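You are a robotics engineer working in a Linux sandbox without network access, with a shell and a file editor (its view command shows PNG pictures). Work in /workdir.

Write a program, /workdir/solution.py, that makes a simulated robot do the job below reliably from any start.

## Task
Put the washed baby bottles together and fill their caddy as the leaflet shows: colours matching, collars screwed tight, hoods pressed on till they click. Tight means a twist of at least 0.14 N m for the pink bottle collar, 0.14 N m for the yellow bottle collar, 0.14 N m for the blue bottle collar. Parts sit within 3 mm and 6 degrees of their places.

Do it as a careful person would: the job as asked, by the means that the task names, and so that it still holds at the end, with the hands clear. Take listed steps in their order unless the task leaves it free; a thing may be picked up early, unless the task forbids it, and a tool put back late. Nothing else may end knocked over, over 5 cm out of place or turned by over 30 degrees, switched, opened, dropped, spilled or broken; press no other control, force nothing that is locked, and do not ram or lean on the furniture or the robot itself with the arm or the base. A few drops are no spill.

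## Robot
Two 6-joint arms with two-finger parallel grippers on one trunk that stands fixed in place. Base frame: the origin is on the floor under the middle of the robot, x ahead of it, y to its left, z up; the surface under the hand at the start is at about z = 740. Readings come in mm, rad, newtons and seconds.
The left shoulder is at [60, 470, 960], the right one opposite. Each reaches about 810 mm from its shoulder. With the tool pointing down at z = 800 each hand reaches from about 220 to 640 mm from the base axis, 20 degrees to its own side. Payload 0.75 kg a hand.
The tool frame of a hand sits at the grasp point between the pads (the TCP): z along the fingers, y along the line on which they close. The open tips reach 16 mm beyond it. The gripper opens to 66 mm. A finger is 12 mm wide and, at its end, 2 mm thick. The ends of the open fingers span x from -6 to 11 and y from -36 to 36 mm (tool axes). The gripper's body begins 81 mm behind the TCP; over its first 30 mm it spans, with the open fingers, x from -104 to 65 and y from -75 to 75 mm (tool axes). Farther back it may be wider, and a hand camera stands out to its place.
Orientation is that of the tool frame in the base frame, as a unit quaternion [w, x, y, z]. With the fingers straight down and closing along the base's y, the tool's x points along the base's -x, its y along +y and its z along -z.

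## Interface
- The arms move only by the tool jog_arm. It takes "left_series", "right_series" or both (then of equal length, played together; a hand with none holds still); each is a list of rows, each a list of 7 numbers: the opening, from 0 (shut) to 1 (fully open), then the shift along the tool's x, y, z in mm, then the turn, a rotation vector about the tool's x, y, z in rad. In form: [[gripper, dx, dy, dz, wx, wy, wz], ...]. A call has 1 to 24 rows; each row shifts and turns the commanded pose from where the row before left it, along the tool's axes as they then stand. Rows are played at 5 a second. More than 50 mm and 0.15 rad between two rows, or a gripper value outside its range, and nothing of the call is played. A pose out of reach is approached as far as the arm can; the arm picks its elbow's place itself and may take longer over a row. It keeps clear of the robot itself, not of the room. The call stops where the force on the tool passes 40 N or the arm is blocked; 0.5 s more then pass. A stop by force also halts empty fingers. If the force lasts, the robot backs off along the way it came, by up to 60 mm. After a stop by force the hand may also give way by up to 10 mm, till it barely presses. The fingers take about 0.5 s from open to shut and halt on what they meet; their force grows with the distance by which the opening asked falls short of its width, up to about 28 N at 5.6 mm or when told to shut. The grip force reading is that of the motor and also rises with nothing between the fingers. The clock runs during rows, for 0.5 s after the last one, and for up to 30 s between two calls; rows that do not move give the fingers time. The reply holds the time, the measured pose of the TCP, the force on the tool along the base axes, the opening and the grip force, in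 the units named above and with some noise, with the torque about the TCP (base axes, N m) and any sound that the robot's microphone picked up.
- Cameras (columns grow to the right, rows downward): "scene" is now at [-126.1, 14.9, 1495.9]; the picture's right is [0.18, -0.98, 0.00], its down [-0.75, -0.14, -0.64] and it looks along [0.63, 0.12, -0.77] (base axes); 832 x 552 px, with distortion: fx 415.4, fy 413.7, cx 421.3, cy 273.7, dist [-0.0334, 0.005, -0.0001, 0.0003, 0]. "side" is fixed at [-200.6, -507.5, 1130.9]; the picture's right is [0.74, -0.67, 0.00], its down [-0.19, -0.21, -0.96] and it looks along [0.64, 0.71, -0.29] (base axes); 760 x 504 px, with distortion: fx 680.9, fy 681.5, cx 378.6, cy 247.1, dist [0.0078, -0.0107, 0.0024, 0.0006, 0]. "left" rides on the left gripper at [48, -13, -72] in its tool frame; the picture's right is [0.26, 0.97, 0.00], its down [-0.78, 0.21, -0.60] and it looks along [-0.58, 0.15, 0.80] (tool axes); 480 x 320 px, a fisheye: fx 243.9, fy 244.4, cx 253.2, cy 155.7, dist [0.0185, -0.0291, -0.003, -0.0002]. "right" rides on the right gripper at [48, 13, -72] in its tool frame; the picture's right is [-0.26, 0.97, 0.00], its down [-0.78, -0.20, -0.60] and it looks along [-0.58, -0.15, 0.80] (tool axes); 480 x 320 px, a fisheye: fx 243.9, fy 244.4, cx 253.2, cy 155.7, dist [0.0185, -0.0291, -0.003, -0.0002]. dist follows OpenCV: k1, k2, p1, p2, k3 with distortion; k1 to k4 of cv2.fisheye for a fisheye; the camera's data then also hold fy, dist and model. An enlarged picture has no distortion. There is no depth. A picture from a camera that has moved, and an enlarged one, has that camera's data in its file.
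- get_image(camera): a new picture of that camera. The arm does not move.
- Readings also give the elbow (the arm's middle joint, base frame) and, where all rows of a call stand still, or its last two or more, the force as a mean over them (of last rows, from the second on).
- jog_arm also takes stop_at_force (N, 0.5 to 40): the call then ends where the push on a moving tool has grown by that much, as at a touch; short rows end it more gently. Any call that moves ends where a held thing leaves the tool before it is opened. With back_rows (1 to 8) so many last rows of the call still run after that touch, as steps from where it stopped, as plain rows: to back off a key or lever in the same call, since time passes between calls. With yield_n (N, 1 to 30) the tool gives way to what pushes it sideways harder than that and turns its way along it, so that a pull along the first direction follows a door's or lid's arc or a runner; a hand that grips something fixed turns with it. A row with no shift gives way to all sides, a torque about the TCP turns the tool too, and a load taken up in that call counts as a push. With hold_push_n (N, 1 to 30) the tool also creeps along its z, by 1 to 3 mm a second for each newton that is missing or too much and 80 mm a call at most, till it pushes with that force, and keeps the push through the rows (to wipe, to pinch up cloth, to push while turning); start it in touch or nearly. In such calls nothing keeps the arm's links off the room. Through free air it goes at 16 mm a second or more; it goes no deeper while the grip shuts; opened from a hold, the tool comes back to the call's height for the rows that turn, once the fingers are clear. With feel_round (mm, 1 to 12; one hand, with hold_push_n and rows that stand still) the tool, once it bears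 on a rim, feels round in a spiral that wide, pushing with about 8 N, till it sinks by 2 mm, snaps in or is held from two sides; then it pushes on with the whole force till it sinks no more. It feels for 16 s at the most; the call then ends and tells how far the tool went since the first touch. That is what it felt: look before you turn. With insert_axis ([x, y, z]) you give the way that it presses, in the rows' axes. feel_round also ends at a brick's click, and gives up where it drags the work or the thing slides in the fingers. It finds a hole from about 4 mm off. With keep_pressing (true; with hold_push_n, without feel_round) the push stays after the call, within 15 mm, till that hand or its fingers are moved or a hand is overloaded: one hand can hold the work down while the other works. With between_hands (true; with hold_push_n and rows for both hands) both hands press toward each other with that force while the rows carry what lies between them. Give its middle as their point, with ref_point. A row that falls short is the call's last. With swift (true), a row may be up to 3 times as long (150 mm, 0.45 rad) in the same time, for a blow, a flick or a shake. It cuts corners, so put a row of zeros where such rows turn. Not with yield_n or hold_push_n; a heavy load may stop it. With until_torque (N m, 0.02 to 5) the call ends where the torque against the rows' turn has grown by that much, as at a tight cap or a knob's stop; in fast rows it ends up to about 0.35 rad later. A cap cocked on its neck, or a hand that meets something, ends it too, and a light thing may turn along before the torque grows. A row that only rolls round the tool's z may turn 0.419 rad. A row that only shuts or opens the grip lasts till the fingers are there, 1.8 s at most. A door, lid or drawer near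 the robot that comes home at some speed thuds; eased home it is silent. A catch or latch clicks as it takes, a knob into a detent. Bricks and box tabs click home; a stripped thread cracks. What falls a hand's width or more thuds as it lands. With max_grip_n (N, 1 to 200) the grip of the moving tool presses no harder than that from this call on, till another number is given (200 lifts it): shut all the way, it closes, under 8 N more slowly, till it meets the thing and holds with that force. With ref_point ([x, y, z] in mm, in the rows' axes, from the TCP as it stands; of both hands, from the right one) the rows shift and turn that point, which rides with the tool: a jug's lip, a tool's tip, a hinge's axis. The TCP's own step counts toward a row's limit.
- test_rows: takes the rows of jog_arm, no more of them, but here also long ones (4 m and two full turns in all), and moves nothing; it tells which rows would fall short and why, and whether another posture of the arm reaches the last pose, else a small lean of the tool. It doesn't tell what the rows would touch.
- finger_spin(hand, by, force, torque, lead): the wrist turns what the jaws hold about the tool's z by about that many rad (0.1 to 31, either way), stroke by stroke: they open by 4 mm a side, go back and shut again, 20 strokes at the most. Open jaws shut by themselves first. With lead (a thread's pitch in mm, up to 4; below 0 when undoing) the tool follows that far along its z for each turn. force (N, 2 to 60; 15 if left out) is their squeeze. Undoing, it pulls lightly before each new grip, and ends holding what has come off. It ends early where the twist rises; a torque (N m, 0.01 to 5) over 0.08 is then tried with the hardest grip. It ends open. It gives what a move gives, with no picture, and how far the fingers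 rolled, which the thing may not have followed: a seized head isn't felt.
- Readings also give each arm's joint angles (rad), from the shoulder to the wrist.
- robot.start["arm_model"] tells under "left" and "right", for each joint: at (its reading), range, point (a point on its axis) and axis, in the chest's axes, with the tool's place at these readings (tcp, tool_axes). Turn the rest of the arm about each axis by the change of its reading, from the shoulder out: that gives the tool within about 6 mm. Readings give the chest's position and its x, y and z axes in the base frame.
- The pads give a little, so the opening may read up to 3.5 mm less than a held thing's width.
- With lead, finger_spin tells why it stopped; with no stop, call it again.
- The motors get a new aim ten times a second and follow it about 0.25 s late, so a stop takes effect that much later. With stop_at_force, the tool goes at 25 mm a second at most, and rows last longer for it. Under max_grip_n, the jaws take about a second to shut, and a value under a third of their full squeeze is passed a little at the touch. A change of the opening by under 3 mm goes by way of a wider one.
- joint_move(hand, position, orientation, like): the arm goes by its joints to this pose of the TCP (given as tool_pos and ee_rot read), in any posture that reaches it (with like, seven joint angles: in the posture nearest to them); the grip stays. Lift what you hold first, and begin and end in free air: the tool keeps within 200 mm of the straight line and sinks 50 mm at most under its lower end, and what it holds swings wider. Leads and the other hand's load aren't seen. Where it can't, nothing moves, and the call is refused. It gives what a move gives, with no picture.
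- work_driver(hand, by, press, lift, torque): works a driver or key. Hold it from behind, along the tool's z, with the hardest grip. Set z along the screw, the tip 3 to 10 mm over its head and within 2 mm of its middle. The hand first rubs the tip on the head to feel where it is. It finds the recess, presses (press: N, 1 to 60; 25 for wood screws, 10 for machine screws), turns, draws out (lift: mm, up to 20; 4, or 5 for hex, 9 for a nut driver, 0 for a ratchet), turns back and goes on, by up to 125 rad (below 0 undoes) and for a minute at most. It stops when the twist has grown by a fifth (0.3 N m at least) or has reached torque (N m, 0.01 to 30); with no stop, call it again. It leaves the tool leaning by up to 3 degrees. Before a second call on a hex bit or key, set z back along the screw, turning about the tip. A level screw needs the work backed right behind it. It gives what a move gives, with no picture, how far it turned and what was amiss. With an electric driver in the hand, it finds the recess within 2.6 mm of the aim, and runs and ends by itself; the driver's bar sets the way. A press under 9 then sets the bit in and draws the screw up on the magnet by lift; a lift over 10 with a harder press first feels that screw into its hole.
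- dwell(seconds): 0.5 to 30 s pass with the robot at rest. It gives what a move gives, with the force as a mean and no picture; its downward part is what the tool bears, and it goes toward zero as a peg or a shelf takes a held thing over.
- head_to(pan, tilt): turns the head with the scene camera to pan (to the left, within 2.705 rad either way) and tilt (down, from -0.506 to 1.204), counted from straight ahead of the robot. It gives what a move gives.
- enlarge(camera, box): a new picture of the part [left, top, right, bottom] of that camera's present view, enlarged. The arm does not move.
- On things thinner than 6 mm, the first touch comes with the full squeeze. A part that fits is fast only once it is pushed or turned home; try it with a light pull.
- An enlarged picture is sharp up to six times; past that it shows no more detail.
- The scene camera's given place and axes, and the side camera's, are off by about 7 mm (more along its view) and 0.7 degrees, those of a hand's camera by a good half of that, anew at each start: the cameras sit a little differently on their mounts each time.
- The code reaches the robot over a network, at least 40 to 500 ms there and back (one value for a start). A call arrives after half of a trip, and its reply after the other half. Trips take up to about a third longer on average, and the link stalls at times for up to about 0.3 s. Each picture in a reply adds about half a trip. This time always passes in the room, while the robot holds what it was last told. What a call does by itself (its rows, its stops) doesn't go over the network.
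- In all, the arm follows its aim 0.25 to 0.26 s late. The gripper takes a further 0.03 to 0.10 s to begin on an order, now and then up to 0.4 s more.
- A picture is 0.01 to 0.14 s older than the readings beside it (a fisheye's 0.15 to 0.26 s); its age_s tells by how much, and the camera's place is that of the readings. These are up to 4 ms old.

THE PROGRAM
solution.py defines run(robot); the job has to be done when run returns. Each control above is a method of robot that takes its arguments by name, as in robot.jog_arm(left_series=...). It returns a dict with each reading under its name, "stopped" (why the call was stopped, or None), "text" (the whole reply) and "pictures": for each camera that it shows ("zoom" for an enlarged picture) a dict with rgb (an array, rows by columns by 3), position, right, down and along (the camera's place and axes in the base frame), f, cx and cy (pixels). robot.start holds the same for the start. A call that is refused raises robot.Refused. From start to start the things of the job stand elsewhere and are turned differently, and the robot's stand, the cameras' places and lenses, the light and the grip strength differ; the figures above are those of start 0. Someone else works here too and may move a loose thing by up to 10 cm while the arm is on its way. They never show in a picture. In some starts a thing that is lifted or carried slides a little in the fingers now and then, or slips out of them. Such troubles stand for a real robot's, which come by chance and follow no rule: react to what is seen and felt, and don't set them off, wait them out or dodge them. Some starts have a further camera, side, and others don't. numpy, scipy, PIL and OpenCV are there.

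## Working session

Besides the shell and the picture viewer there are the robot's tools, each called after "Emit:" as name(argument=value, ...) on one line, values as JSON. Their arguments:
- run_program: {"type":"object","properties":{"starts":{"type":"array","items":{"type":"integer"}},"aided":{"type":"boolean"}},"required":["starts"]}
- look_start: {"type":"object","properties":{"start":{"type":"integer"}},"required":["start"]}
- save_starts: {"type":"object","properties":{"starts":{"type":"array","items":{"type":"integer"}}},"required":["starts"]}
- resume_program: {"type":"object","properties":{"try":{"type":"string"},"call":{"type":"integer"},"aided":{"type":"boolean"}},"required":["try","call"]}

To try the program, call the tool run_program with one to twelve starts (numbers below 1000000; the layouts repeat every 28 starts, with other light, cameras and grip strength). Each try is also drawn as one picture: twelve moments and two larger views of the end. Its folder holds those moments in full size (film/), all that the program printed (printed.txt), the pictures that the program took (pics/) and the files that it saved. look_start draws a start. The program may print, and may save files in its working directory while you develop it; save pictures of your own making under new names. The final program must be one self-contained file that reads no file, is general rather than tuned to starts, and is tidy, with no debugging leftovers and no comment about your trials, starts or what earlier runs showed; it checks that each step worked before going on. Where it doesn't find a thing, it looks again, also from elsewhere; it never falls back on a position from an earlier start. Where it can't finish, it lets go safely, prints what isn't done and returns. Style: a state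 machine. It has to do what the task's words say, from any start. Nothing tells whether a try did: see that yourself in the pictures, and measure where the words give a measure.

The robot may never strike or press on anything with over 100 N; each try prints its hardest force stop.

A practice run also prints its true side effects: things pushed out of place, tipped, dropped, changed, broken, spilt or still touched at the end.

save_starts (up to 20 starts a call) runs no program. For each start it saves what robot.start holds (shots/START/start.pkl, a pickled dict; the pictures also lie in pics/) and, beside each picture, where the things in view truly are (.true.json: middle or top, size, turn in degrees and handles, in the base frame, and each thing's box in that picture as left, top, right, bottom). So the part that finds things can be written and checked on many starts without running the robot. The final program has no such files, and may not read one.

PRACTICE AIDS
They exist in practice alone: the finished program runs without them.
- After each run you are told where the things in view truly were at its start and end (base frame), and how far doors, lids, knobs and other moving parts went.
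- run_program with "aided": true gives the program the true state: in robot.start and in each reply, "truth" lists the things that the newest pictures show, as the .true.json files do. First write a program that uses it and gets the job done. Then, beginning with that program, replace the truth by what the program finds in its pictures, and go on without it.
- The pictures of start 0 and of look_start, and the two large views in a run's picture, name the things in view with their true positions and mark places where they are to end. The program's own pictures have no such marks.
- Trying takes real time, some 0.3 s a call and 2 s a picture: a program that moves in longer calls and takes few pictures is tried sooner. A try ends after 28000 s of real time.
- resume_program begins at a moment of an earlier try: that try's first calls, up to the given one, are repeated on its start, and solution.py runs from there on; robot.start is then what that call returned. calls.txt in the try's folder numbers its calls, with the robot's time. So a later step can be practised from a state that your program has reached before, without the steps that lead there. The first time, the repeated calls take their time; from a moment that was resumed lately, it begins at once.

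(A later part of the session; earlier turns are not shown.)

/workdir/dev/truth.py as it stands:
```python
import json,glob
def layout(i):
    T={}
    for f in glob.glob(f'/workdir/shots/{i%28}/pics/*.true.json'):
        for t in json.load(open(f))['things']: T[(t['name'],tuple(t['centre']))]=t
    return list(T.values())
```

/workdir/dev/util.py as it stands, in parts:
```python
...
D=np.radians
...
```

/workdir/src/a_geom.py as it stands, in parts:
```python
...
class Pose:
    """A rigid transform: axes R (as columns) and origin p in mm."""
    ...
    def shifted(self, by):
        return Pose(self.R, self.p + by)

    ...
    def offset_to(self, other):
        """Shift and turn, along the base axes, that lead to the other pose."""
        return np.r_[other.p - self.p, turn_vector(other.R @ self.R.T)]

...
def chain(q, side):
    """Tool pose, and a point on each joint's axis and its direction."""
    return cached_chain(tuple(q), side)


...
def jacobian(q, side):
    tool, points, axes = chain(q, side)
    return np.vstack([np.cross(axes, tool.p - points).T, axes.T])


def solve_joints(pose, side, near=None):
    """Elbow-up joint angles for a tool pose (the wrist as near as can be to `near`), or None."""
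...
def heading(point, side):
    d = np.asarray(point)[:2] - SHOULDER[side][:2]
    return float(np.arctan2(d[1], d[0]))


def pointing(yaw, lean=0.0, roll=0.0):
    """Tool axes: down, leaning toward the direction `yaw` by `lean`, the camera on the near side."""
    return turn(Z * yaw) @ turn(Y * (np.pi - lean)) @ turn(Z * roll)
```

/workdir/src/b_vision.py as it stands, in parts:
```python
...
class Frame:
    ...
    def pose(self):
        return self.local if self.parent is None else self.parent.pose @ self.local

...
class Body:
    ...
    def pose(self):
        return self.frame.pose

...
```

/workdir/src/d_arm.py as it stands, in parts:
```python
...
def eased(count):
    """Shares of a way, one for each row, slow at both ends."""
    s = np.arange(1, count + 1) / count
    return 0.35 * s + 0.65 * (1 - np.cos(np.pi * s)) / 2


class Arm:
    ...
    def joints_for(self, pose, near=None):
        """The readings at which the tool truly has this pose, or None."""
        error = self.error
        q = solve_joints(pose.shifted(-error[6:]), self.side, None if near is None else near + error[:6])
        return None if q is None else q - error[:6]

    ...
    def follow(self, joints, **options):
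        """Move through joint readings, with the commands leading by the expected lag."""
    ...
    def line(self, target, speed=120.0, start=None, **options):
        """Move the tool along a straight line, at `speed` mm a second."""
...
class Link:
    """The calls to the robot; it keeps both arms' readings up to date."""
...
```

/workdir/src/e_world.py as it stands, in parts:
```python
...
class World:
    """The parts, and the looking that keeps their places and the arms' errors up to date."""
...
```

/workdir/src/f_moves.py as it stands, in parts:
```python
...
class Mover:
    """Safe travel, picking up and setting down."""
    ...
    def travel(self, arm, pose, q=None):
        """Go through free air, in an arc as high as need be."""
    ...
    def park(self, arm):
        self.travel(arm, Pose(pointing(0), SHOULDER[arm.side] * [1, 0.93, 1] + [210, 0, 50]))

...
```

View /workdir/tmp/a.png

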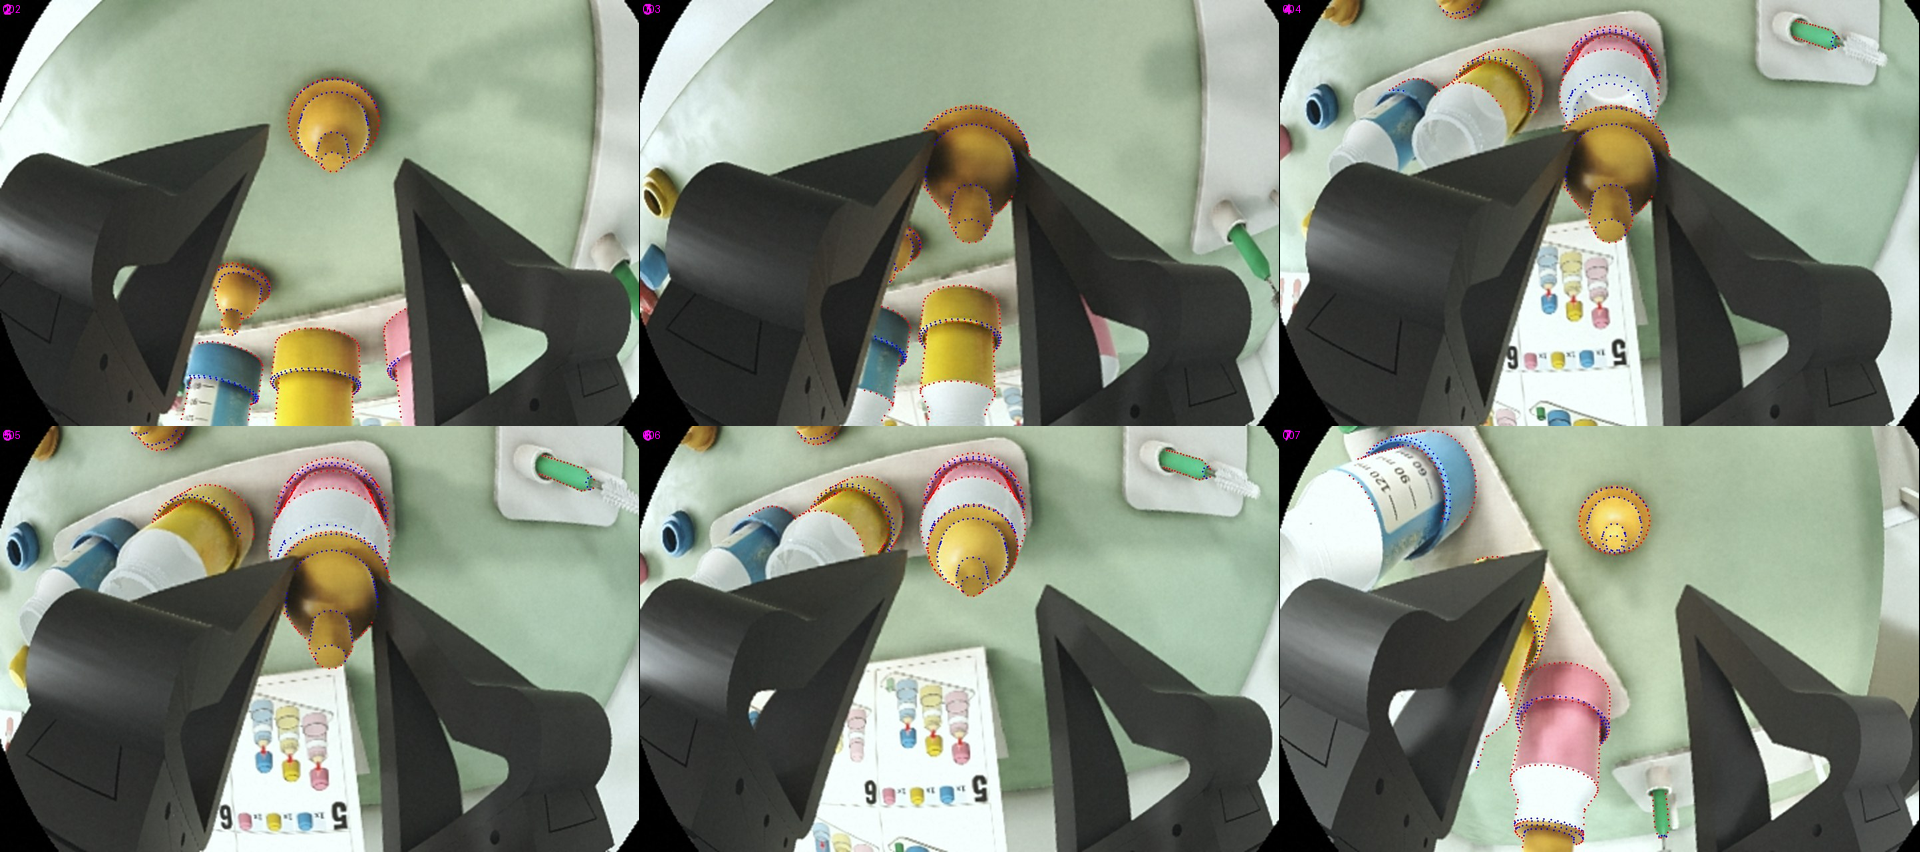

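```bash
cd /workdir && cat > tmp/fr.py <<'EOF'
import sys,pickle; sys.path[:0]=['src']
from a_geom import *
np.set_printoptions(suppress=True, precision=1, linewidth=200)
for st in (0,3):
  L=pickle.load(open(f'runs/006_start{st}/log.pkl','rb'))
  for blk in (1,2) if st==0 else (1,):
    rows=L[blk*28:(blk+1)*28]; prev=None
    print('block',st,blk,rows[0][0],rows[0][4])
    for h,tag,cmd,q,p,R,F,M in rows:
        J=jacobian(q,h)*np.array([1,1,1,60,60,60])[:,None]; rest=chain(q,h)[0].offset_to(Pose(R,p))*[1,1,1,60,60,60]; q=q+np.linalg.solve(J.T@J+300*np.eye(6),J.T@rest)
        tau=jacobian(q,h).T@np.r_[F,np.array(M)*1000]/1000
        if prev is not None: print(tag[:4],' '.join(f'|{1e3*(cmd[j]-prev[0][j]):5.1f} {1e3*(q[j]-prev[1][j]):5.1f} {1e3*(cmd[j]-q[j]):5.1f} {tau[j]:5.2f}' for j in (0,1,2,4)))
        prev=(cmd,q)
EOF
python3 tmp/fr.py
```

```text
block 0 1 left [491.1 197.3 873. ]
step |-20.9 -18.1  -0.4 -0.16 | 28.7  27.7  -3.5  1.09 |-23.4 -19.1 -20.9  3.14 | 17.9  12.2   8.8  1.97
step | 44.5  44.2  -0.1 -0.16 |-13.6   1.7 -18.7  1.11 | -3.2 -19.1  -5.0  2.62 |  5.9  15.5  -0.8  1.51
step |  0.1  -1.0   1.0  0.05 |-39.1 -21.6 -36.3 -0.20 | -2.8  -0.2  -7.7 -3.19 | -1.3  -0.8  -1.3 -2.54
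step |-49.6 -47.5  -1.0 -0.02 |  7.7  -2.2 -26.3 -0.07 | 50.4  55.4 -12.7 -3.03 | -0.4  -5.8   4.1 -2.28
step |  9.8   5.7   3.1  0.29 | 32.4  13.8  -7.8  0.28 |  7.1   0.0  -5.6  2.29 |-44.5 -31.2  -9.2  1.91
step | -5.8  -3.8   1.1  0.29 |  6.6   4.6  -5.8  0.06 |-54.9 -48.6 -11.9  2.70 | -1.2  -3.5  -7.0  2.30
step | 39.6  37.0   3.8 -0.45 |  6.8  13.7 -12.6 -0.78 | 53.9  30.2  11.7  0.10 | 50.9  51.7  -7.8  0.29
step |  9.8   8.2   5.4  0.26 | -8.7   1.4 -22.7  1.49 |-46.9 -41.9   6.7  3.09 | -0.5  -1.5  -6.8  1.72
step |  0.8   1.3   4.9  0.33 | -0.2  -0.4 -22.5  0.28 |  4.3   9.1   1.8  0.42 |  3.2  -1.9  -1.7  0.08
step | -2.7   0.8   1.5  0.36 |  0.7   0.1 -21.9  1.09 | -3.3  -1.7   0.1  2.35 | -2.8   2.2  -6.7  1.28
step | -4.3  -2.1  -0.6  0.12 | -1.4   0.6 -23.9 -0.30 | -0.0  -3.5   3.6 -0.41 | -2.4   2.1 -11.2 -0.04
step | -5.7  -2.7  -3.6  0.03 | -3.3  -0.2 -27.0 -0.27 | 11.0  20.2  -5.5 -2.55 | -3.1 -16.9   2.6 -1.82
step | -3.9  -3.9  -3.6  0.05 | -0.1  -0.2 -26.8  0.20 |  0.1   0.0  -5.4 -1.66 | -5.1  -1.6  -1.0 -1.30
step |  1.8  -0.5  -1.2  0.48 | -1.5  -1.0 -27.3  0.49 | -0.9   0.7  -7.0 -1.12 |-11.7 -12.9   0.2 -1.16
step | -4.3  -2.0  -3.5  0.22 | -4.0  -1.7 -29.7  0.41 | -2.6   2.5 -12.0 -1.60 | -4.7  -7.3   2.8 -1.40
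step |  2.6  -0.1  -0.8  0.26 |  3.0   2.0 -28.7  1.77 | -3.8  -6.5  -9.3  1.49 | -1.2   3.3  -1.7  0.35
step | -5.0  -4.4  -1.5  0.28 |  3.3  -1.8 -23.5 -0.18 |  4.8   2.4  -6.9 -2.05 |  2.2  -0.3   0.8 -1.61
step |  1.0  -0.0  -0.4  0.21 | -0.1  -0.1 -23.5 -0.31 | -0.6  -0.1  -7.4 -2.14 |  0.2   0.2   0.8 -1.64
step | -1.1   0.3  -1.8 -0.19 | -1.9   0.3 -25.6 -0.03 |  4.9  -0.6  -1.9 -1.83 |  4.1   1.8   3.1 -1.67
step | -3.2  -1.7  -3.3  0.10 | -1.2  -0.8 -26.0  1.10 | -3.7   0.1  -5.7  0.63 |  1.4   3.7   0.8 -0.18
dith |-14.7 -19.9   1.9 -0.27 |-11.2  -7.8 -29.4  1.96 | 19.2  26.9 -13.4  0.86 | -2.6  -3.2   1.4 -0.39
dith | 11.7  12.9   0.7  0.43 | -5.9  -8.5 -26.8 -0.40 | -6.6 -18.2  -1.8 -1.98 |  2.3   6.2  -2.6 -1.32
dith |  2.9   1.8   1.8  0.33 | -0.5   0.4 -27.7  0.31 |  0.3   2.5  -4.0 -1.58 |  5.4   1.7   1.2 -1.40
dith |-14.0 -14.1   2.0 -0.06 |  5.8  -1.2 -20.7  1.46 | 11.4  13.3  -5.8  2.35 |-14.4  -7.9  -5.3  1.08
dith |  8.5  10.8  -0.3  0.10 | -2.6   0.4 -23.7 -0.09 |  2.3  -2.9  -0.6 -0.82 |-12.8 -12.2  -5.9 -0.47
dith | -2.0  -0.7  -1.7  0.08 | -8.6  -1.2 -31.0 -0.29 | -2.2   2.0  -4.8 -3.29 | 11.6   5.7   0.0 -2.59
dwel |  0.0  -0.3  -1.3  0.26 |  0.0  -1.5 -29.5  0.15 |  0.0   1.3  -6.1 -2.36 |  0.0   0.1  -0.1 -2.05
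block 0 2 left [325.2  63.  842.7]
step |-16.6  -9.6  -2.3 -0.07 | 21.8  -0.2 -14.0  1.07 |-20.9  -9.4 -10.7  2.57 | 26.2  14.4   4.3  1.31
step | -6.2  -4.4  -4.1  0.04 | -0.4  -0.5 -13.9 -0.03 |  5.3  -4.3  -1.0  0.60 |-55.4 -37.6 -13.6  0.67
step |  0.8  -1.7  -1.6  0.11 |  6.0   2.7 -10.7  0.94 | -9.6  -8.7  -1.9  3.16 | 55.5  48.9  -7.0  1.87
step | -4.2  -7.1   1.3  0.04 |-11.1  -1.0 -20.8 -0.48 | 46.6  42.6   2.1 -2.20 |-44.4 -44.1  -7.3 -1.28
step | 56.1  55.6   1.7 -0.22 |-35.3 -18.0 -38.1  2.28 |-48.8 -38.7  -8.0  0.78 | 41.8  33.3   1.2 -0.62
step | -0.1  -3.8   5.4  0.29 | 46.5  21.1 -12.7 -1.15 | 54.1  36.3   9.9 -0.80 |  0.7  -0.5   2.4 -0.28
step |-47.3 -51.9  10.0 -0.19 | -3.9   0.9 -17.5  0.14 | -3.6   0.1   6.1  2.02 |-50.9 -33.2 -15.3  1.68
step | -7.9   0.2   2.0  0.13 |  0.1   1.6 -19.0  0.56 |-49.0 -49.7   6.7  2.69 |  4.5   1.1 -11.9  1.86
step |  4.3   0.1   6.2  0.26 | -3.7  -0.5 -22.2 -0.43 |  7.8   1.7  12.8 -1.16 |  3.8  -1.2  -6.9 -0.74
step | -0.6  -0.5   6.2  0.10 |  4.3  -0.5 -17.4 -0.98 | -6.0   1.2   5.6 -1.59 | -0.3  -1.1  -6.0 -0.67
step |  3.0   4.9   4.2 -0.02 |  4.2   0.0 -13.2 -0.83 |  3.1   1.3   7.4 -0.61 |  4.3   3.1  -4.8 -0.29
step | -2.2   0.4   1.7  0.02 |  0.4   0.4 -13.2 -1.09 |  2.3  14.3  -4.6 -2.02 |  1.2  -3.9   0.3 -0.89
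step |  3.4  -0.7   5.7  0.01 | -0.4   0.7 -14.3 -1.35 | -1.4  -0.9  -5.2 -1.12 | -3.6   1.0  -4.2 -0.20
step | -0.3   1.7   3.7 -0.10 |  3.1  -0.6 -10.5  0.98 | -5.2  -2.5  -7.8  2.91 | -4.2  -0.8  -7.6  1.72
step |  4.3   4.3   3.7 -0.20 |  1.3   0.9 -10.1  0.07 | -3.2  -2.1  -8.9  1.71 | -1.2  -3.1  -5.8  1.47
step |-10.0  -0.3  -6.0  0.34 | -3.4  -0.8 -12.8  0.45 | -0.8   1.4 -11.1  0.71 |  0.6  -4.6  -0.6  0.39
step | -1.6  -7.6   0.0  0.11 | -1.0   0.2 -14.0  1.25 |-15.6 -13.2 -13.5  2.51 |  2.2   0.6   1.0  1.21
step | -1.9  -0.1  -1.8 -0.35 |  0.4  -0.6 -13.0 -0.58 | -2.8  -2.7 -13.6 -1.10 | -2.9  -7.2   5.3 -0.44
step |  5.4   0.0   3.6 -0.45 |  0.0  -0.0 -13.0  0.11 | -3.2   0.0 -16.8 -0.02 |  0.9  -0.0   6.2 -0.03
step |  4.6   4.7   3.4 -0.42 | -7.6   0.9 -21.5  0.60 | -0.9  -4.2 -13.4 -0.23 | -5.4   2.0  -1.2 -0.28
dith | 30.0  37.1  -3.6  0.06 |-16.9 -16.1 -22.3  1.66 | 34.9  26.9  -5.3  2.37 | 38.6  44.7  -7.2  0.92
dith |-13.0 -20.7   4.1  0.33 | -0.1  -0.3 -22.1  0.35 | 24.1  21.8  -3.0 -0.39 |-15.2 -22.3  -0.2 -0.63
dith | -5.3  -0.6  -0.6  0.05 | -5.7  -1.8 -26.0 -0.10 |  5.8  11.4  -8.6 -2.52 | 22.2  21.0   1.0 -1.81
dith |-11.7 -12.5   0.2  0.11 | -0.1  -0.1 -26.0  1.42 | -9.6  -9.8  -8.3  1.03 |-26.7 -24.2  -1.5 -0.03
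dith | 24.5  25.4  -0.7 -0.26 | -3.7  -0.8 -28.9 -0.61 | 14.8   3.3   3.2 -2.64 |  6.4  10.7  -5.8 -1.70
dith | -1.1  -1.6  -0.3  0.07 |  8.8  -0.6 -19.5  0.54 |-21.6  -5.9 -12.4 -0.62 |  9.1   3.1   0.3 -0.69
dwel |  0.0   0.4  -0.7 -0.13 |  0.0  -1.7 -17.8 -0.01 |  0.0   1.9 -14.3 -0.91 |  0.0  -2.4   2.7 -0.70
block 3 1 left [491.2 196.6 872.7]
step |-20.9 -16.8  -2.3  0.61 | 28.7  25.8  -5.0 -0.24 |-23.4 -20.2 -14.7  0.60 | 17.9  14.5   2.9  0.76
step | 44.5  42.2   0.1  0.20 |-13.6   0.7 -19.3  1.60 | -3.2  -7.2 -10.6  2.22 |  5.9   5.8   3.0  0.95
step |  0.1  -1.1   1.3 -0.13 |-39.1 -26.3 -32.1  2.20 | -2.8  -1.5 -12.0  1.21 | -1.3   4.4  -2.7 -0.18
step |-49.6 -47.7  -0.6  0.28 |  7.7   0.1 -24.5 -0.70 | 50.4  38.5  -0.1 -2.43 | -0.4  -2.9  -0.3 -1.83
step |  9.8   9.0   0.2  0.44 | 32.4  17.6  -9.8 -1.88 |  7.1   3.4   3.6 -1.17 |-44.5 -38.0  -6.8  0.07
step | -5.8  -2.8  -2.7  0.13 |  6.6   3.1  -6.3  1.14 |-54.9 -38.1 -13.2  3.43 | -1.2  -5.5  -2.5  2.39
step | 39.6  39.2  -2.3  0.03 |  6.8  11.3 -10.8 -0.91 | 53.9  35.5   5.2  0.23 | 50.9  50.7  -2.3  0.44
step |  9.8   8.5  -1.0 -0.01 | -8.7  -1.1 -18.4  1.39 |-46.9 -21.1 -20.6  1.31 | -0.5  -0.2  -2.6  0.55
step |  0.8   1.1  -1.3  0.05 | -0.2   1.4 -19.9 -0.27 |  4.3  -2.4 -13.9 -2.71 |  3.2  -4.8   5.5 -1.95
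step | -2.7   0.5  -4.5  0.15 |  0.7  -1.3 -18.0  0.80 | -3.3   1.1 -18.3  0.54 | -2.8   0.1   2.5  0.15
step | -4.3  -0.9  -7.8  0.14 | -1.4  -0.1 -19.3  1.28 | -0.0  -6.2 -12.2  1.69 | -2.4  -1.4   1.5  0.65
step | -5.7  -7.9  -5.6  0.18 | -3.3   0.2 -22.8 -0.34 | 11.0   1.4  -2.5 -2.04 | -3.1   1.0  -2.6 -1.54
step | -3.9  -5.0  -4.5 -0.32 | -0.1   0.3 -23.2 -0.77 |  0.1   4.3  -6.6 -2.93 | -5.1  -8.6   0.9 -1.91
step |  1.8  -0.2  -2.5 -0.10 | -1.5   0.2 -24.9  1.83 | -0.9  -1.8  -5.8  2.11 |-11.7   1.2 -12.1  0.93
step | -4.3  -2.9  -3.9 -0.36 | -4.0  -0.2 -28.7  0.82 | -2.6  -0.8  -7.6 -0.11 | -4.7 -10.8  -6.0 -0.42
step |  2.6  -0.2  -1.2 -0.19 |  3.0  -0.8 -24.9  0.72 | -3.8  -0.3 -11.1 -0.65 | -1.2  -2.1  -5.1 -0.71
step | -5.0  -5.9  -0.3 -0.14 |  3.3  -0.5 -21.0  0.03 |  4.8   0.3  -6.6 -1.29 |  2.2  -3.1   0.3 -1.01
step |  1.0  -0.1   0.8 -0.06 | -0.1  -0.2 -20.8 -0.54 | -0.6   0.5  -7.6 -1.67 |  0.2  -0.1   0.7 -1.09
step | -1.1   0.6  -0.8  0.32 | -1.9  -0.4 -22.3 -0.04 |  4.9   0.6  -3.4 -0.85 |  4.1   5.3  -0.5 -0.85
step | -3.2  -0.1  -4.0  0.64 | -1.2  -0.3 -23.2  1.40 | -3.7  -2.2  -4.8  2.14 |  1.4   7.1  -6.2  0.95
dith |-14.7 -20.7   2.1  0.02 |-11.2  -1.4 -32.9  1.77 | 19.2  20.8  -6.5  0.31 | -2.6  -7.8  -1.0 -0.76
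dith | 11.7  15.3  -1.5  0.20 | -5.9 -13.4 -25.5  1.83 | -6.6  -0.7 -12.3  1.66 |  2.3   1.4  -0.2  0.36
dith |  2.9   0.9   0.5  0.44 | -0.5  -0.5 -25.5  1.37 |  0.3  -2.3  -9.8  0.37 |  5.4   3.3   1.9 -0.49
dith |-14.0 -13.1  -0.4  0.01 |  5.8  -1.5 -18.3  1.01 | 11.4  17.7 -16.1  2.04 |-14.4 -17.4   4.9  1.05
dith |  8.5   9.5  -1.4 -0.44 | -2.6   0.0 -20.9  0.74 |  2.3 -10.6  -3.2  1.42 |-12.8  -5.3  -2.6  0.66
dith | -2.0  -3.6   0.1  0.37 | -8.6   0.1 -29.6  0.94 | -2.2   2.2  -7.5 -0.67 | 11.6   8.6   0.4 -1.16
dwel |  0.0  -1.2   1.4 -0.36 |  0.0  -2.0 -27.5  0.55 |  0.0   1.5  -9.0 -0.79 |  0.0  -0.8   1.3 -1.05
```

```bash
cd /workdir && cat > tmp/fr.py <<'EOF'
import sys,pickle; sys.path[:0]=['src']
from a_geom import *
np.set_printoptions(suppress=True, precision=1, linewidth=200)
L=pickle.load(open(f'runs/006_start0/log.pkl','rb'))
rows=L[28:56]
for h,tag,cmd,q,p,R,F,M in rows:
    T=chain(cmd,h)[0]; rest=chain(q,h)[0].offset_to(Pose(R,p))*[1,1,1,1e3,1e3,1e3]
    print(tag[:4],'lag raw',(cmd-q)*1e3,'pose-aim',T.offset_to(Pose(R,p))*[1,1,1,1e3,1e3,1e3],'pose-fk',rest,F,M)
EOF
python3 tmp/fr.py
```

```text
jm lag raw [  1.3  -5.5 -15.9  -5.    2.    0.3] pose-aim [-3.9  2.3 -7.  14.  12.  -4. ] pose-fk [-0.1 -0.5  0.4 -0.4 -1.8 -1.5] [-10.5, 5.7, 0.1] [-0.09, -0.3, -0.01]
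step lag raw [  0.3  -4.9 -18.3   4.7   7.9  -1.6] pose-aim [-4.3  1.9 -7.7  4.3 15.3  0.8] pose-fk [-0.2  0.5 -0.  -0.3 -0.   1.6] [-9.4, 5.7, -0.5] [-0.22, -0.12, 0.02]
step lag raw [ -1.2 -20.4  -3.5  -5.7  -0.1   2. ] pose-aim [ -2.3   2.4 -11.1  16.   18.8   1.9] pose-fk [-0.8 -0.5  0.5 -1.1  0.9  0.3] [-7.8, 4.4, -1.1] [-0.05, -0.28, 0.01]
step lag raw [  0.9 -36.6  -6.3   2.1  -1.5  -4.9] pose-aim [ -4.6   1.9 -21.   22.6  39.   -3.5] pose-fk [-0.2  0.3 -0.2  1.4 -0.1  1.7] [11.3, -6.6, -1.5] [-0.05, 0.12, 0.0]
step lag raw [ -1.6 -26.8 -12.   -0.1   5.1  -6.4] pose-aim [ -4.    3.3 -16.8  19.3  28.9  -5. ] pose-fk [-0.5 -0.   0.1  0.8  0.9 -0.3] [10.4, -7.2, -1.7] [0.2, 0.19, 0.02]
step lag raw [ 3.1 -8.5 -4.9  0.5 -8.4  1.8] pose-aim [-4.4  1.1 -5.4 12.7 18.6  0.6] pose-fk [-0.2  0.3  0.2  1.1  0.2  1.6] [-6.6, 4.9, 1.6] [0.05, 0.27, 0.02]
step lag raw [  0.3  -6.9 -10.8  -9.4  -5.7   9.2] pose-aim [-3.6  4.2 -6.5 22.4 14.9  7. ] pose-fk [-0.5  0.2  0.2  2.1  0.2  0.9] [-8.8, 6.5, 2.0] [0.13, 0.05, 0.02]
step lag raw [  4.  -14.1  15.1  -1.2  -8.8   5.3] pose-aim [-0.2 -1.5 -3.1  7.   5.4  1.5] pose-fk [-0.4  0.7 -0.2  1.6 -0.5  0.8] [-2.6, 0.7, 1.6] [-0.04, -0.27, -0.06]
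step lag raw [  4.8 -24.8   8.2   6.9  -8.3  -5. ] pose-aim [-3.3 -2.6 -9.8  6.5 22.3 -7.3] pose-fk [-0.1 -0.2  0.6 -0.5 -2.6  0.3] [-8.5, 5.5, -1.6] [-0.2, -0.21, 0.04]
step lag raw [  3.6 -25.    5.5   0.2  -3.   -1.6] pose-aim [ -2.8  -1.1 -10.9  11.7  18.1  -3.8] pose-fk [-0.8 -0.2  0.3  0.4 -1.4  1.3] [-1.0, 1.3, -0.7] [-0.18, -0.15, 0.02]
step lag raw [  0.9 -24.3   2.1  -1.4  -7.9  -3.4] pose-aim [ -3.1   1.2 -11.1  14.9  23.7  -4.2] pose-fk [-0.3 -0.3  0.7 -1.6 -1.5  0.3] [-6.5, 4.6, -1.2] [-0.2, -0.22, 0.0]
step lag raw [ -1.4 -25.7   5.1  -1.3 -10.3  -0.2] pose-aim [ -2.7   2.1 -11.1  16.5  26.5   2.3] pose-fk [-0.7 -0.3  0.5 -0.6  0.8  1.2] [1.4, -0.6, 0.8] [0.07, 0.25, 0.03]
step lag raw [ -3.  -29.   -3.9   2.8   2.6  -2.5] pose-aim [ -2.5   2.9 -15.3  12.7  26.9   4.1] pose-fk [-0.1  0.3  0.6 -0.6 -0.5  2.8] [9.0, -5.3, -1.0] [0.07, 0.28, 0.04]
step lag raw [ -3.9 -27.1  -3.7  -2.1  -0.6   3.2] pose-aim [ -2.6   4.  -15.2  18.   27.5   6.9] pose-fk [-0.7 -0.1 -0.3 -0.2  2.   0.5] [6.8, -3.9, -1.4] [0.23, 0.19, 0.0]
step lag raw [ -2.1 -28.6  -4.6  -4.3  -0.3  -1.4] pose-aim [ -3.1   3.7 -15.9  21.3  26.5  -0.9] pose-fk [-0.6 -0.1 -0.   0.4  0.  -0.4] [5.4, -2.1, -2.1] [0.05, -0.04, 0.0]
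step lag raw [ -4.4 -32.6  -7.2  -1.3   0.   -5.1] pose-aim [ -3.8   4.7 -18.6  21.   31.7  -1.4] pose-fk [-0.8 -0.1  0.1 -0.9 -1.7 -0.3] [7.0, -3.6, -2.0] [0.16, 0.11, -0.02]
step lag raw [  0.2 -29.6 -10.    0.9  -1.2  -3.9] pose-aim [ -4.7   3.2 -17.4  20.2  34.5  -2.1] pose-fk [ 0.4  0.4  0.7 -0.4 -0.9  1.7] [-1.8, 1.7, -3.2] [-0.01, -0.13, -0.02]
step lag raw [ -1.9 -26.2  -5.2   1.5   1.1  -4. ] pose-aim [ -3.1   2.6 -14.   14.8  25.4  -1.4] pose-fk [-0.3  0.1  0.9 -0.1 -1.3  0.3] [7.2, -3.8, -1.2] [-0.05, 0.05, 0.06]
step lag raw [ -0.8 -26.3  -5.8  -1.    1.3  -2.3] pose-aim [ -3.3   2.6 -14.1  17.   24.5  -1.6] pose-fk [-0.3  0.1  1.  -0.1 -1.3  0.3] [7.2, -3.9, -1.0] [-0.07, 0.04, 0.03]
step lag raw [ -1.9 -27.2  -0.8  -5.5   3.4  -1.6] pose-aim [ -1.    2.8 -13.7  16.7  18.2  -1.3] pose-fk [-0.2 -0.   0.5 -0.6 -0.1  0.3] [5.9, -3.9, -1.8] [-0.09, -0.23, -0.03]
step lag raw [ -3.1 -28.4  -4.5  -2.8  -0.2  -1.9] pose-aim [ -2.1   3.9 -14.9  18.4  24.6   0.5] pose-fk [ 0.1  0.   0.9 -1.4 -2.2  0.1] [-0.5, 0.6, -2.6] [-0.16, -0.26, -0.03]
dith lag raw [  1.2 -32.5 -11.3  -1.1   1.2   1.5] pose-aim [ -5.7   3.  -18.6  23.9  33.2  -1.1] pose-fk [-0.3 -0.   1.  -0.2 -1.9 -1. ] [-0.1, -0.6, -4.5] [-0.22, -0.2, 0.01]
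dith lag raw [  0.9 -29.4   1.    1.9  -3.5  -1. ] pose-aim [ -3.2   1.2 -14.2  14.7  26.8  -1.4] pose-fk [-0.3  0.3  0.6 -0.8 -1.2  0. ] [6.9, -3.5, -0.2] [0.19, 0.14, 0.03]
dith lag raw [  1.8 -27.9  -3.7  -0.7   1.9   2.2] pose-aim [ -3.1   1.3 -15.3  18.1  24.8   2.2] pose-fk [-0.1  0.3  0.   1.6  0.   2. ] [6.6, -3.4, -1.8] [0.11, 0.04, -0.01]
dith lag raw [  1.9 -22.2  -4.3   0.8  -5.4  -2. ] pose-aim [ -4.6   1.4 -12.1  15.8  27.3  -3. ] pose-fk [-0.4 -0.   0.3 -0.9  0.1  0.6] [-5.9, 3.6, -2.1] [-0.2, -0.2, 0.04]
dith lag raw [ -0.7 -24.7   1.   -0.8  -6.3  -0.5] pose-aim [ -2.6   2.5 -12.3  18.5  23.7   0.1] pose-fk [-0.2  0.3  0.1  1.8 -1.2  0.1] [3.2, -1.8, 0.0] [0.15, 0.22, 0.01]
dith lag raw [ -2.7 -33.3  -2.2  -0.5   0.4  -1.6] pose-aim [ -3.    3.  -17.2  19.3  29.8  -0. ] pose-fk [-0.8 -0.1  0.4  0.   0.4 -1. ] [10.9, -6.7, -1.9] [-0.02, -0.01, -0.02]
dwel lag raw [ -0.7 -31.3  -4.2  -0.5   0.4  -1.6] pose-aim [ -3.3   3.  -16.8  19.3  29.8  -0. ] pose-fk [-0.3  0.5  0.4  0.   0.4  1. ] [8.6, -4.9, -2.3] [0.0, -0.07, 0.02]
```

```bash
cd /workdir && cat > solution.py <<'EOF'
import sys; sys.path[:0]=['/workdir/dev']
from util import *
def run(robot):
    link=Link(robot); world=World(link); L,R=link.arms['left'],link.arms['right']; m=Mover(world); rng=np.random.default_rng(1); log=[]
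    m.park(R); m.park(L)
    for arm,P in((L,[(495,280,900,0),(495,110,900,0),(340,80,840,0)]),(R,[(400,-120,850,0),(550,-100,850,40)])):
        for k,(x,y,z,lean) in enumerate(P):
            T0=Pose(pointing(heading([x,y],arm.side),D(lean)),[x,y,z]); m.travel(arm,T0.shifted(Z*30))
            for var,(least,n) in enumerate(((0,5),(0.015,5),(0.03,5),(0.03,10))):
                for rep in range(5):
                    T=T0.shifted(rng.normal(0,1.5,3)); q=arm.joints_for(T,arm.q); d=q-arm.joints_for(T.shifted(Z*12),q)
                    sg=np.where(np.abs(d)>2e-3,np.sign(d),1); d=sg*np.maximum(np.abs(d),least*np.array([.4,1,1,1,1,1]))
                    J=[arm.q+s*(q-d-arm.q) for s in(.5,1,1)]+[q-d+s*d for s in eased(n)]
                    arm.follow(J); log.append((arm.side,k,var,rep,q,arm.q.copy(),solve_joints(arm.aim,arm.side,q),d,arm.pose.p-T.p))
                    if rep==4:
                        T2=T.shifted(-Z*8); arm.line(T2,15); log.append((arm.side,k,var,9,arm.goal,arm.q.copy(),solve_joints(arm.aim,arm.side,q),d,arm.pose.p-T2.p))
        m.park(arm)
    pickle.dump(log,open('log.pkl','wb'))
EOF
```

```text
(no output)
```

Emit:
run_program(starts=[3])

```text
start 3: the program ran to its end; ended at 314 s after 131 calls; force stops 0; side effects: none; picture: runs/010_start3/film.png
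truly, at the start (base frame, mm): pink baby bottle middle [438.0, 448.0, 800.0], turned 97.0 degrees; bottle teat middle [285.0, 223.0, 760.0], turned 108.0 degrees; yellow baby bottle middle [522.0, 458.0, 800.0], turned 167.0 degrees; bottle teat middle [411.0, 258.0, 760.0], turned 85.0 degrees; blue baby bottle middle [354.0, 437.0, 800.0], turned -123.0 degrees; bottle teat middle [343.0, 132.0, 760.0], turned 87.0 degrees; teat brush middle [530.0, 397.0, 805.0], turned 97.0 degrees; pink bottle collar middle [520.0, -67.0, 751.0], turned 86.0 degrees; pink bottle hood middle [462.0, -168.0, 762.0], turned 93.0 degrees; yellow bottle collar middle [351.0, 33.0, 751.0], turned 82.0 degrees; yellow bottle hood middle [552.0, -183.0, 762.0], turned 56.0 degrees; blue bottle collar middle [399.0, -40.0, 751.0], turned 104.0 degrees; blue bottle hood middle [334.0, -135.0, 762.0], turned 119.0 degrees; baby bottle caddy middle [495.0, 175.0, 760.0], turned -90.0 degrees; bottle drying board middle [441.0, 428.0, 765.0], turned -83.0 degrees; juicer lid middle [350.0, -355.0, 782.0], turned 90.0 degrees
truly, at the end (base frame, mm): pink baby bottle middle [438.0, 448.0, 800.0], turned 97.0 degrees; bottle teat middle [285.0, 223.0, 760.0], turned 108.0 degrees; yellow baby bottle middle [522.0, 458.0, 800.0], turned 167.0 degrees; bottle teat middle [411.0, 258.0, 760.0], turned 85.0 degrees; blue baby bottle middle [354.0, 437.0, 800.0], turned -123.0 degrees; bottle teat middle [343.0, 132.0, 760.0], turned 87.0 degrees; teat brush middle [530.0, 397.0, 805.0], turned 97.0 degrees; pink bottle collar middle [520.0, -67.0, 751.0], turned 86.0 degrees; pink bottle hood middle [462.0, -168.0, 762.0], turned 93.0 degrees; yellow bottle collar middle [351.0, 33.0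, 751.0], turned 82.0 degrees; yellow bottle hood middle [552.0, -183.0, 762.0], turned 56.0 degrees; blue bottle collar middle [399.0, -40.0, 751.0], turned 104.0 degrees; blue bottle hood middle [334.0, -135.0, 762.0], turned 119.0 degrees; juicer lid middle [350.0, -355.0, 782.0], turned 90.0 degrees; bottle drying board middle [441.0, 428.0, 765.0], turned -83.0 degrees; juicer motor middle [470.0, -525.0, 802.0], turned -90.0 degrees
```

```bash
cd /workdir && cat > tmp/fr2.py <<'EOF'
import sys,pickle; sys.path[:0]=['src']
from a_geom import *
np.set_printoptions(suppress=True, precision=1, linewidth=200, floatmode='fixed', sign=' ')
L=pickle.load(open(f'runs/010_start3/log.pkl','rb'))
from itertools import groupby
for key,g in groupby(L,key=lambda r:r[:3]):
    g=list(g); a=[r for r in g if r[3]<9]; e=np.array([r[8] for r in a]); je=np.array([r[5]-r[4] for r in a])*1e3
    print(key,'xyz',e.mean(0),'sd',e.std(0),'then',g[-1][8],'| dir',np.sign(a[0][7]).astype(int),'joint',je.mean(0),'sd',je.std(0))
EOF
python3 tmp/fr2.py
```

```text
('left', 0, 0) xyz [ 0.1  0.2  0.8] sd [ 0.6  0.4  0.6] then [-1.0  1.0  0.3] | dir [ 0  1  1  1 -1  1] joint [ 0.1 -1.7 -0.1  1.0  0.7  0.5] sd [ 0.3  3.1  3.3  2.6  2.0  2.2]
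('left', 0, 1) xyz [ 0.2  0.3  0.8] sd [ 0.3  0.4  0.5] then [ 0.0  0.6  1.2] | dir [ 1  1  1  1 -1  1] joint [ 1.8 -1.6 -0.1 -2.7  0.4  2.6] sd [ 0.6  1.0  1.4  0.8  1.1  1.5]
('left', 0, 2) xyz [ 0.8 -0.3  1.3] sd [ 0.3  0.2  0.3] then [ 1.6 -0.7  1.3] | dir [ 1  1  1  1 -1  1] joint [-0.3 -0.1 -4.4  1.4  2.3  0.3] sd [ 0.9  0.5  1.1  0.9  0.8  2.9]
('left', 0, 3) xyz [ 0.7 -0.1  0.7] sd [ 0.3  0.4  0.6] then [ 0.9 -0.5  1.3] | dir [ 1  1  1  1 -1  1] joint [-0.3 -0.9 -0.9  1.6 -2.1  0.9] sd [ 0.5  1.7  2.0  1.7  1.8  1.6]
('left', 1, 0) xyz [ 0.6 -0.2 -0.6] sd [ 0.4  0.5  1.8] then [ 1.5  1.3 -0.3] | dir [ 0  1  1  1 -1  1] joint [  0.4   7.8 -12.8   0.2   8.4   2.6] sd [ 0.9  1.4  6.6  1.1  5.5  0.9]
('left', 1, 1) xyz [ 1.3 -1.1 -1.0] sd [ 0.2  0.6  0.9] then [ 1.3 -0.6 -1.2] | dir [ 1  1  1  1 -1  1] joint [  0.7  12.8 -20.9  -2.1   9.4  -0.1] sd [ 1.1  1.5  3.7  1.4  3.6  1.6]
('left', 1, 2) xyz [ 0.7 -0.7 -1.0] sd [ 0.6  0.4  1.4] then [ 1.2  0.4 -1.4] | dir [ 1  1  1  1 -1  1] joint [  0.4   8.7 -13.1  -1.4   6.3   1.6] sd [ 1.0  3.1  3.6  2.6  2.8  0.9]
('left', 1, 3) xyz [ 0.6 -1.1 -0.5] sd [ 0.5  0.8  0.6] then [ 1.2 -1.5 -0.9] | dir [ 1  1  1  1 -1  1] joint [ -1.2   7.2 -12.0   1.0   4.8   2.0] sd [ 0.6  2.2  5.9  2.0  2.7  3.0]
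('left', 2, 0) xyz [ 0.9 -0.7  0.9] sd [ 0.5  0.4  0.3] then [ 0.7 -1.0  0.7] | dir [ 0  1  1  1 -1  1] joint [ 0.7  1.0 -5.0  0.1  2.3  0.7] sd [ 0.6  1.7  2.2  2.0  3.0  1.1]
('left', 2, 1) xyz [ 1.0 -0.4 -0.1] sd [ 0.9  0.6  0.5] then [ 0.6 -0.2 -0.6] | dir [ 1  1  1  1 -1  1] joint [ 0.5  2.5 -4.2  1.9  1.4  4.6] sd [ 1.5  1.8  3.2  2.4  2.3  1.1]
('left', 2, 2) xyz [ 1.3 -1.3  0.3] sd [ 0.5  0.2  0.4] then [ 1.1 -1.1  0.0] | dir [ 1  1  1  1 -1  1] joint [ 0.7  3.5 -7.3 -0.2  1.0  4.2] sd [ 1.2  2.4  3.7  2.6  3.1  2.4]
('left', 2, 3) xyz [ 1.3 -0.9  0.0] sd [ 0.3  0.6  0.4] then [ 1.6 -0.7  0.8] | dir [ 1  1  1  1 -1  1] joint [ 2.0  3.5 -6.3 -2.4  1.3  7.2] sd [ 1.5  2.3  4.6  2.4  3.6  2.1]
('right', 0, 0) xyz [ 0.4  0.1  1.8] sd [ 0.5  0.5  0.4] then [ 0.4 -0.5  2.4] | dir [ 0  1  1  1 -1  1] joint [-0.3 -3.5 -0.2 -0.1  0.6  1.2] sd [ 1.8  2.2  2.8  2.7  2.6  4.1]
('right', 0, 1) xyz [ 0.2  0.3  1.0] sd [ 0.5  0.3  0.4] then [-0.2  1.4  1.4] | dir [ 1  1  1  1 -1  1] joint [ 1.3 -1.0 -1.9 -3.2  2.2  0.0] sd [ 1.8  0.9  2.0  3.0  2.7  3.4]
('right', 0, 2) xyz [ 1.0  0.4  1.4] sd [ 0.6  0.4  0.7] then [ 1.3  1.0  1.3] | dir [ 1  1  1  1 -1  1] joint [-0.5 -0.7 -3.9 -1.0  1.8 -0.1] sd [ 1.5  3.0  3.8  2.0  2.7  3.7]
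('right', 0, 3) xyz [ 0.7  0.9  1.2] sd [ 0.4  0.3  0.6] then [ 0.6  1.0  1.5] | dir [ 1  1  1  1 -1  1] joint [ 1.3 -0.7 -3.3 -2.4  0.1  3.5] sd [ 0.8  1.4  3.6  1.5  3.0  2.8]
('right', 1, 0) xyz [ 0.2  0.4  1.2] sd [ 0.3  0.4  0.7] then [-0.1  1.1  2.0] | dir [ 0  1  1  1 -1  1] joint [ 0.1 -0.6 -4.7  2.3  7.6 -3.7] sd [ 0.6  1.3  2.4  6.6  3.6  6.9]
('right', 1, 1) xyz [ 0.5  0.8  1.7] sd [ 0.1  0.3  0.4] then [ 0.3  0.3  1.6] | dir [ 1  1  1  1 -1  1] joint [ 0.2 -0.6 -5.6  3.0  6.4 -1.2] sd [ 0.4  1.4  3.0  4.2  4.6  4.3]
('right', 1, 2) xyz [ 0.7  0.6  2.2] sd [ 0.4  0.4  0.2] then [ 0.6  1.1  2.4] | dir [ 1  1  1  1 -1  1] joint [ 0.4 -1.6 -4.9 -2.3  4.9  1.3] sd [ 0.5  1.3  2.2  4.0  3.4  3.8]
('right', 1, 3) xyz [ 0.2  0.7  1.8] sd [ 0.4  0.2  0.6] then [-0.1  1.2  2.1] | dir [ 1  1  1  1 -1  1] joint [ 0.1 -1.7 -3.1  6.0  3.4 -3.0] sd [  1.2   0.7   2.3  11.3   2.3  11.8]
```

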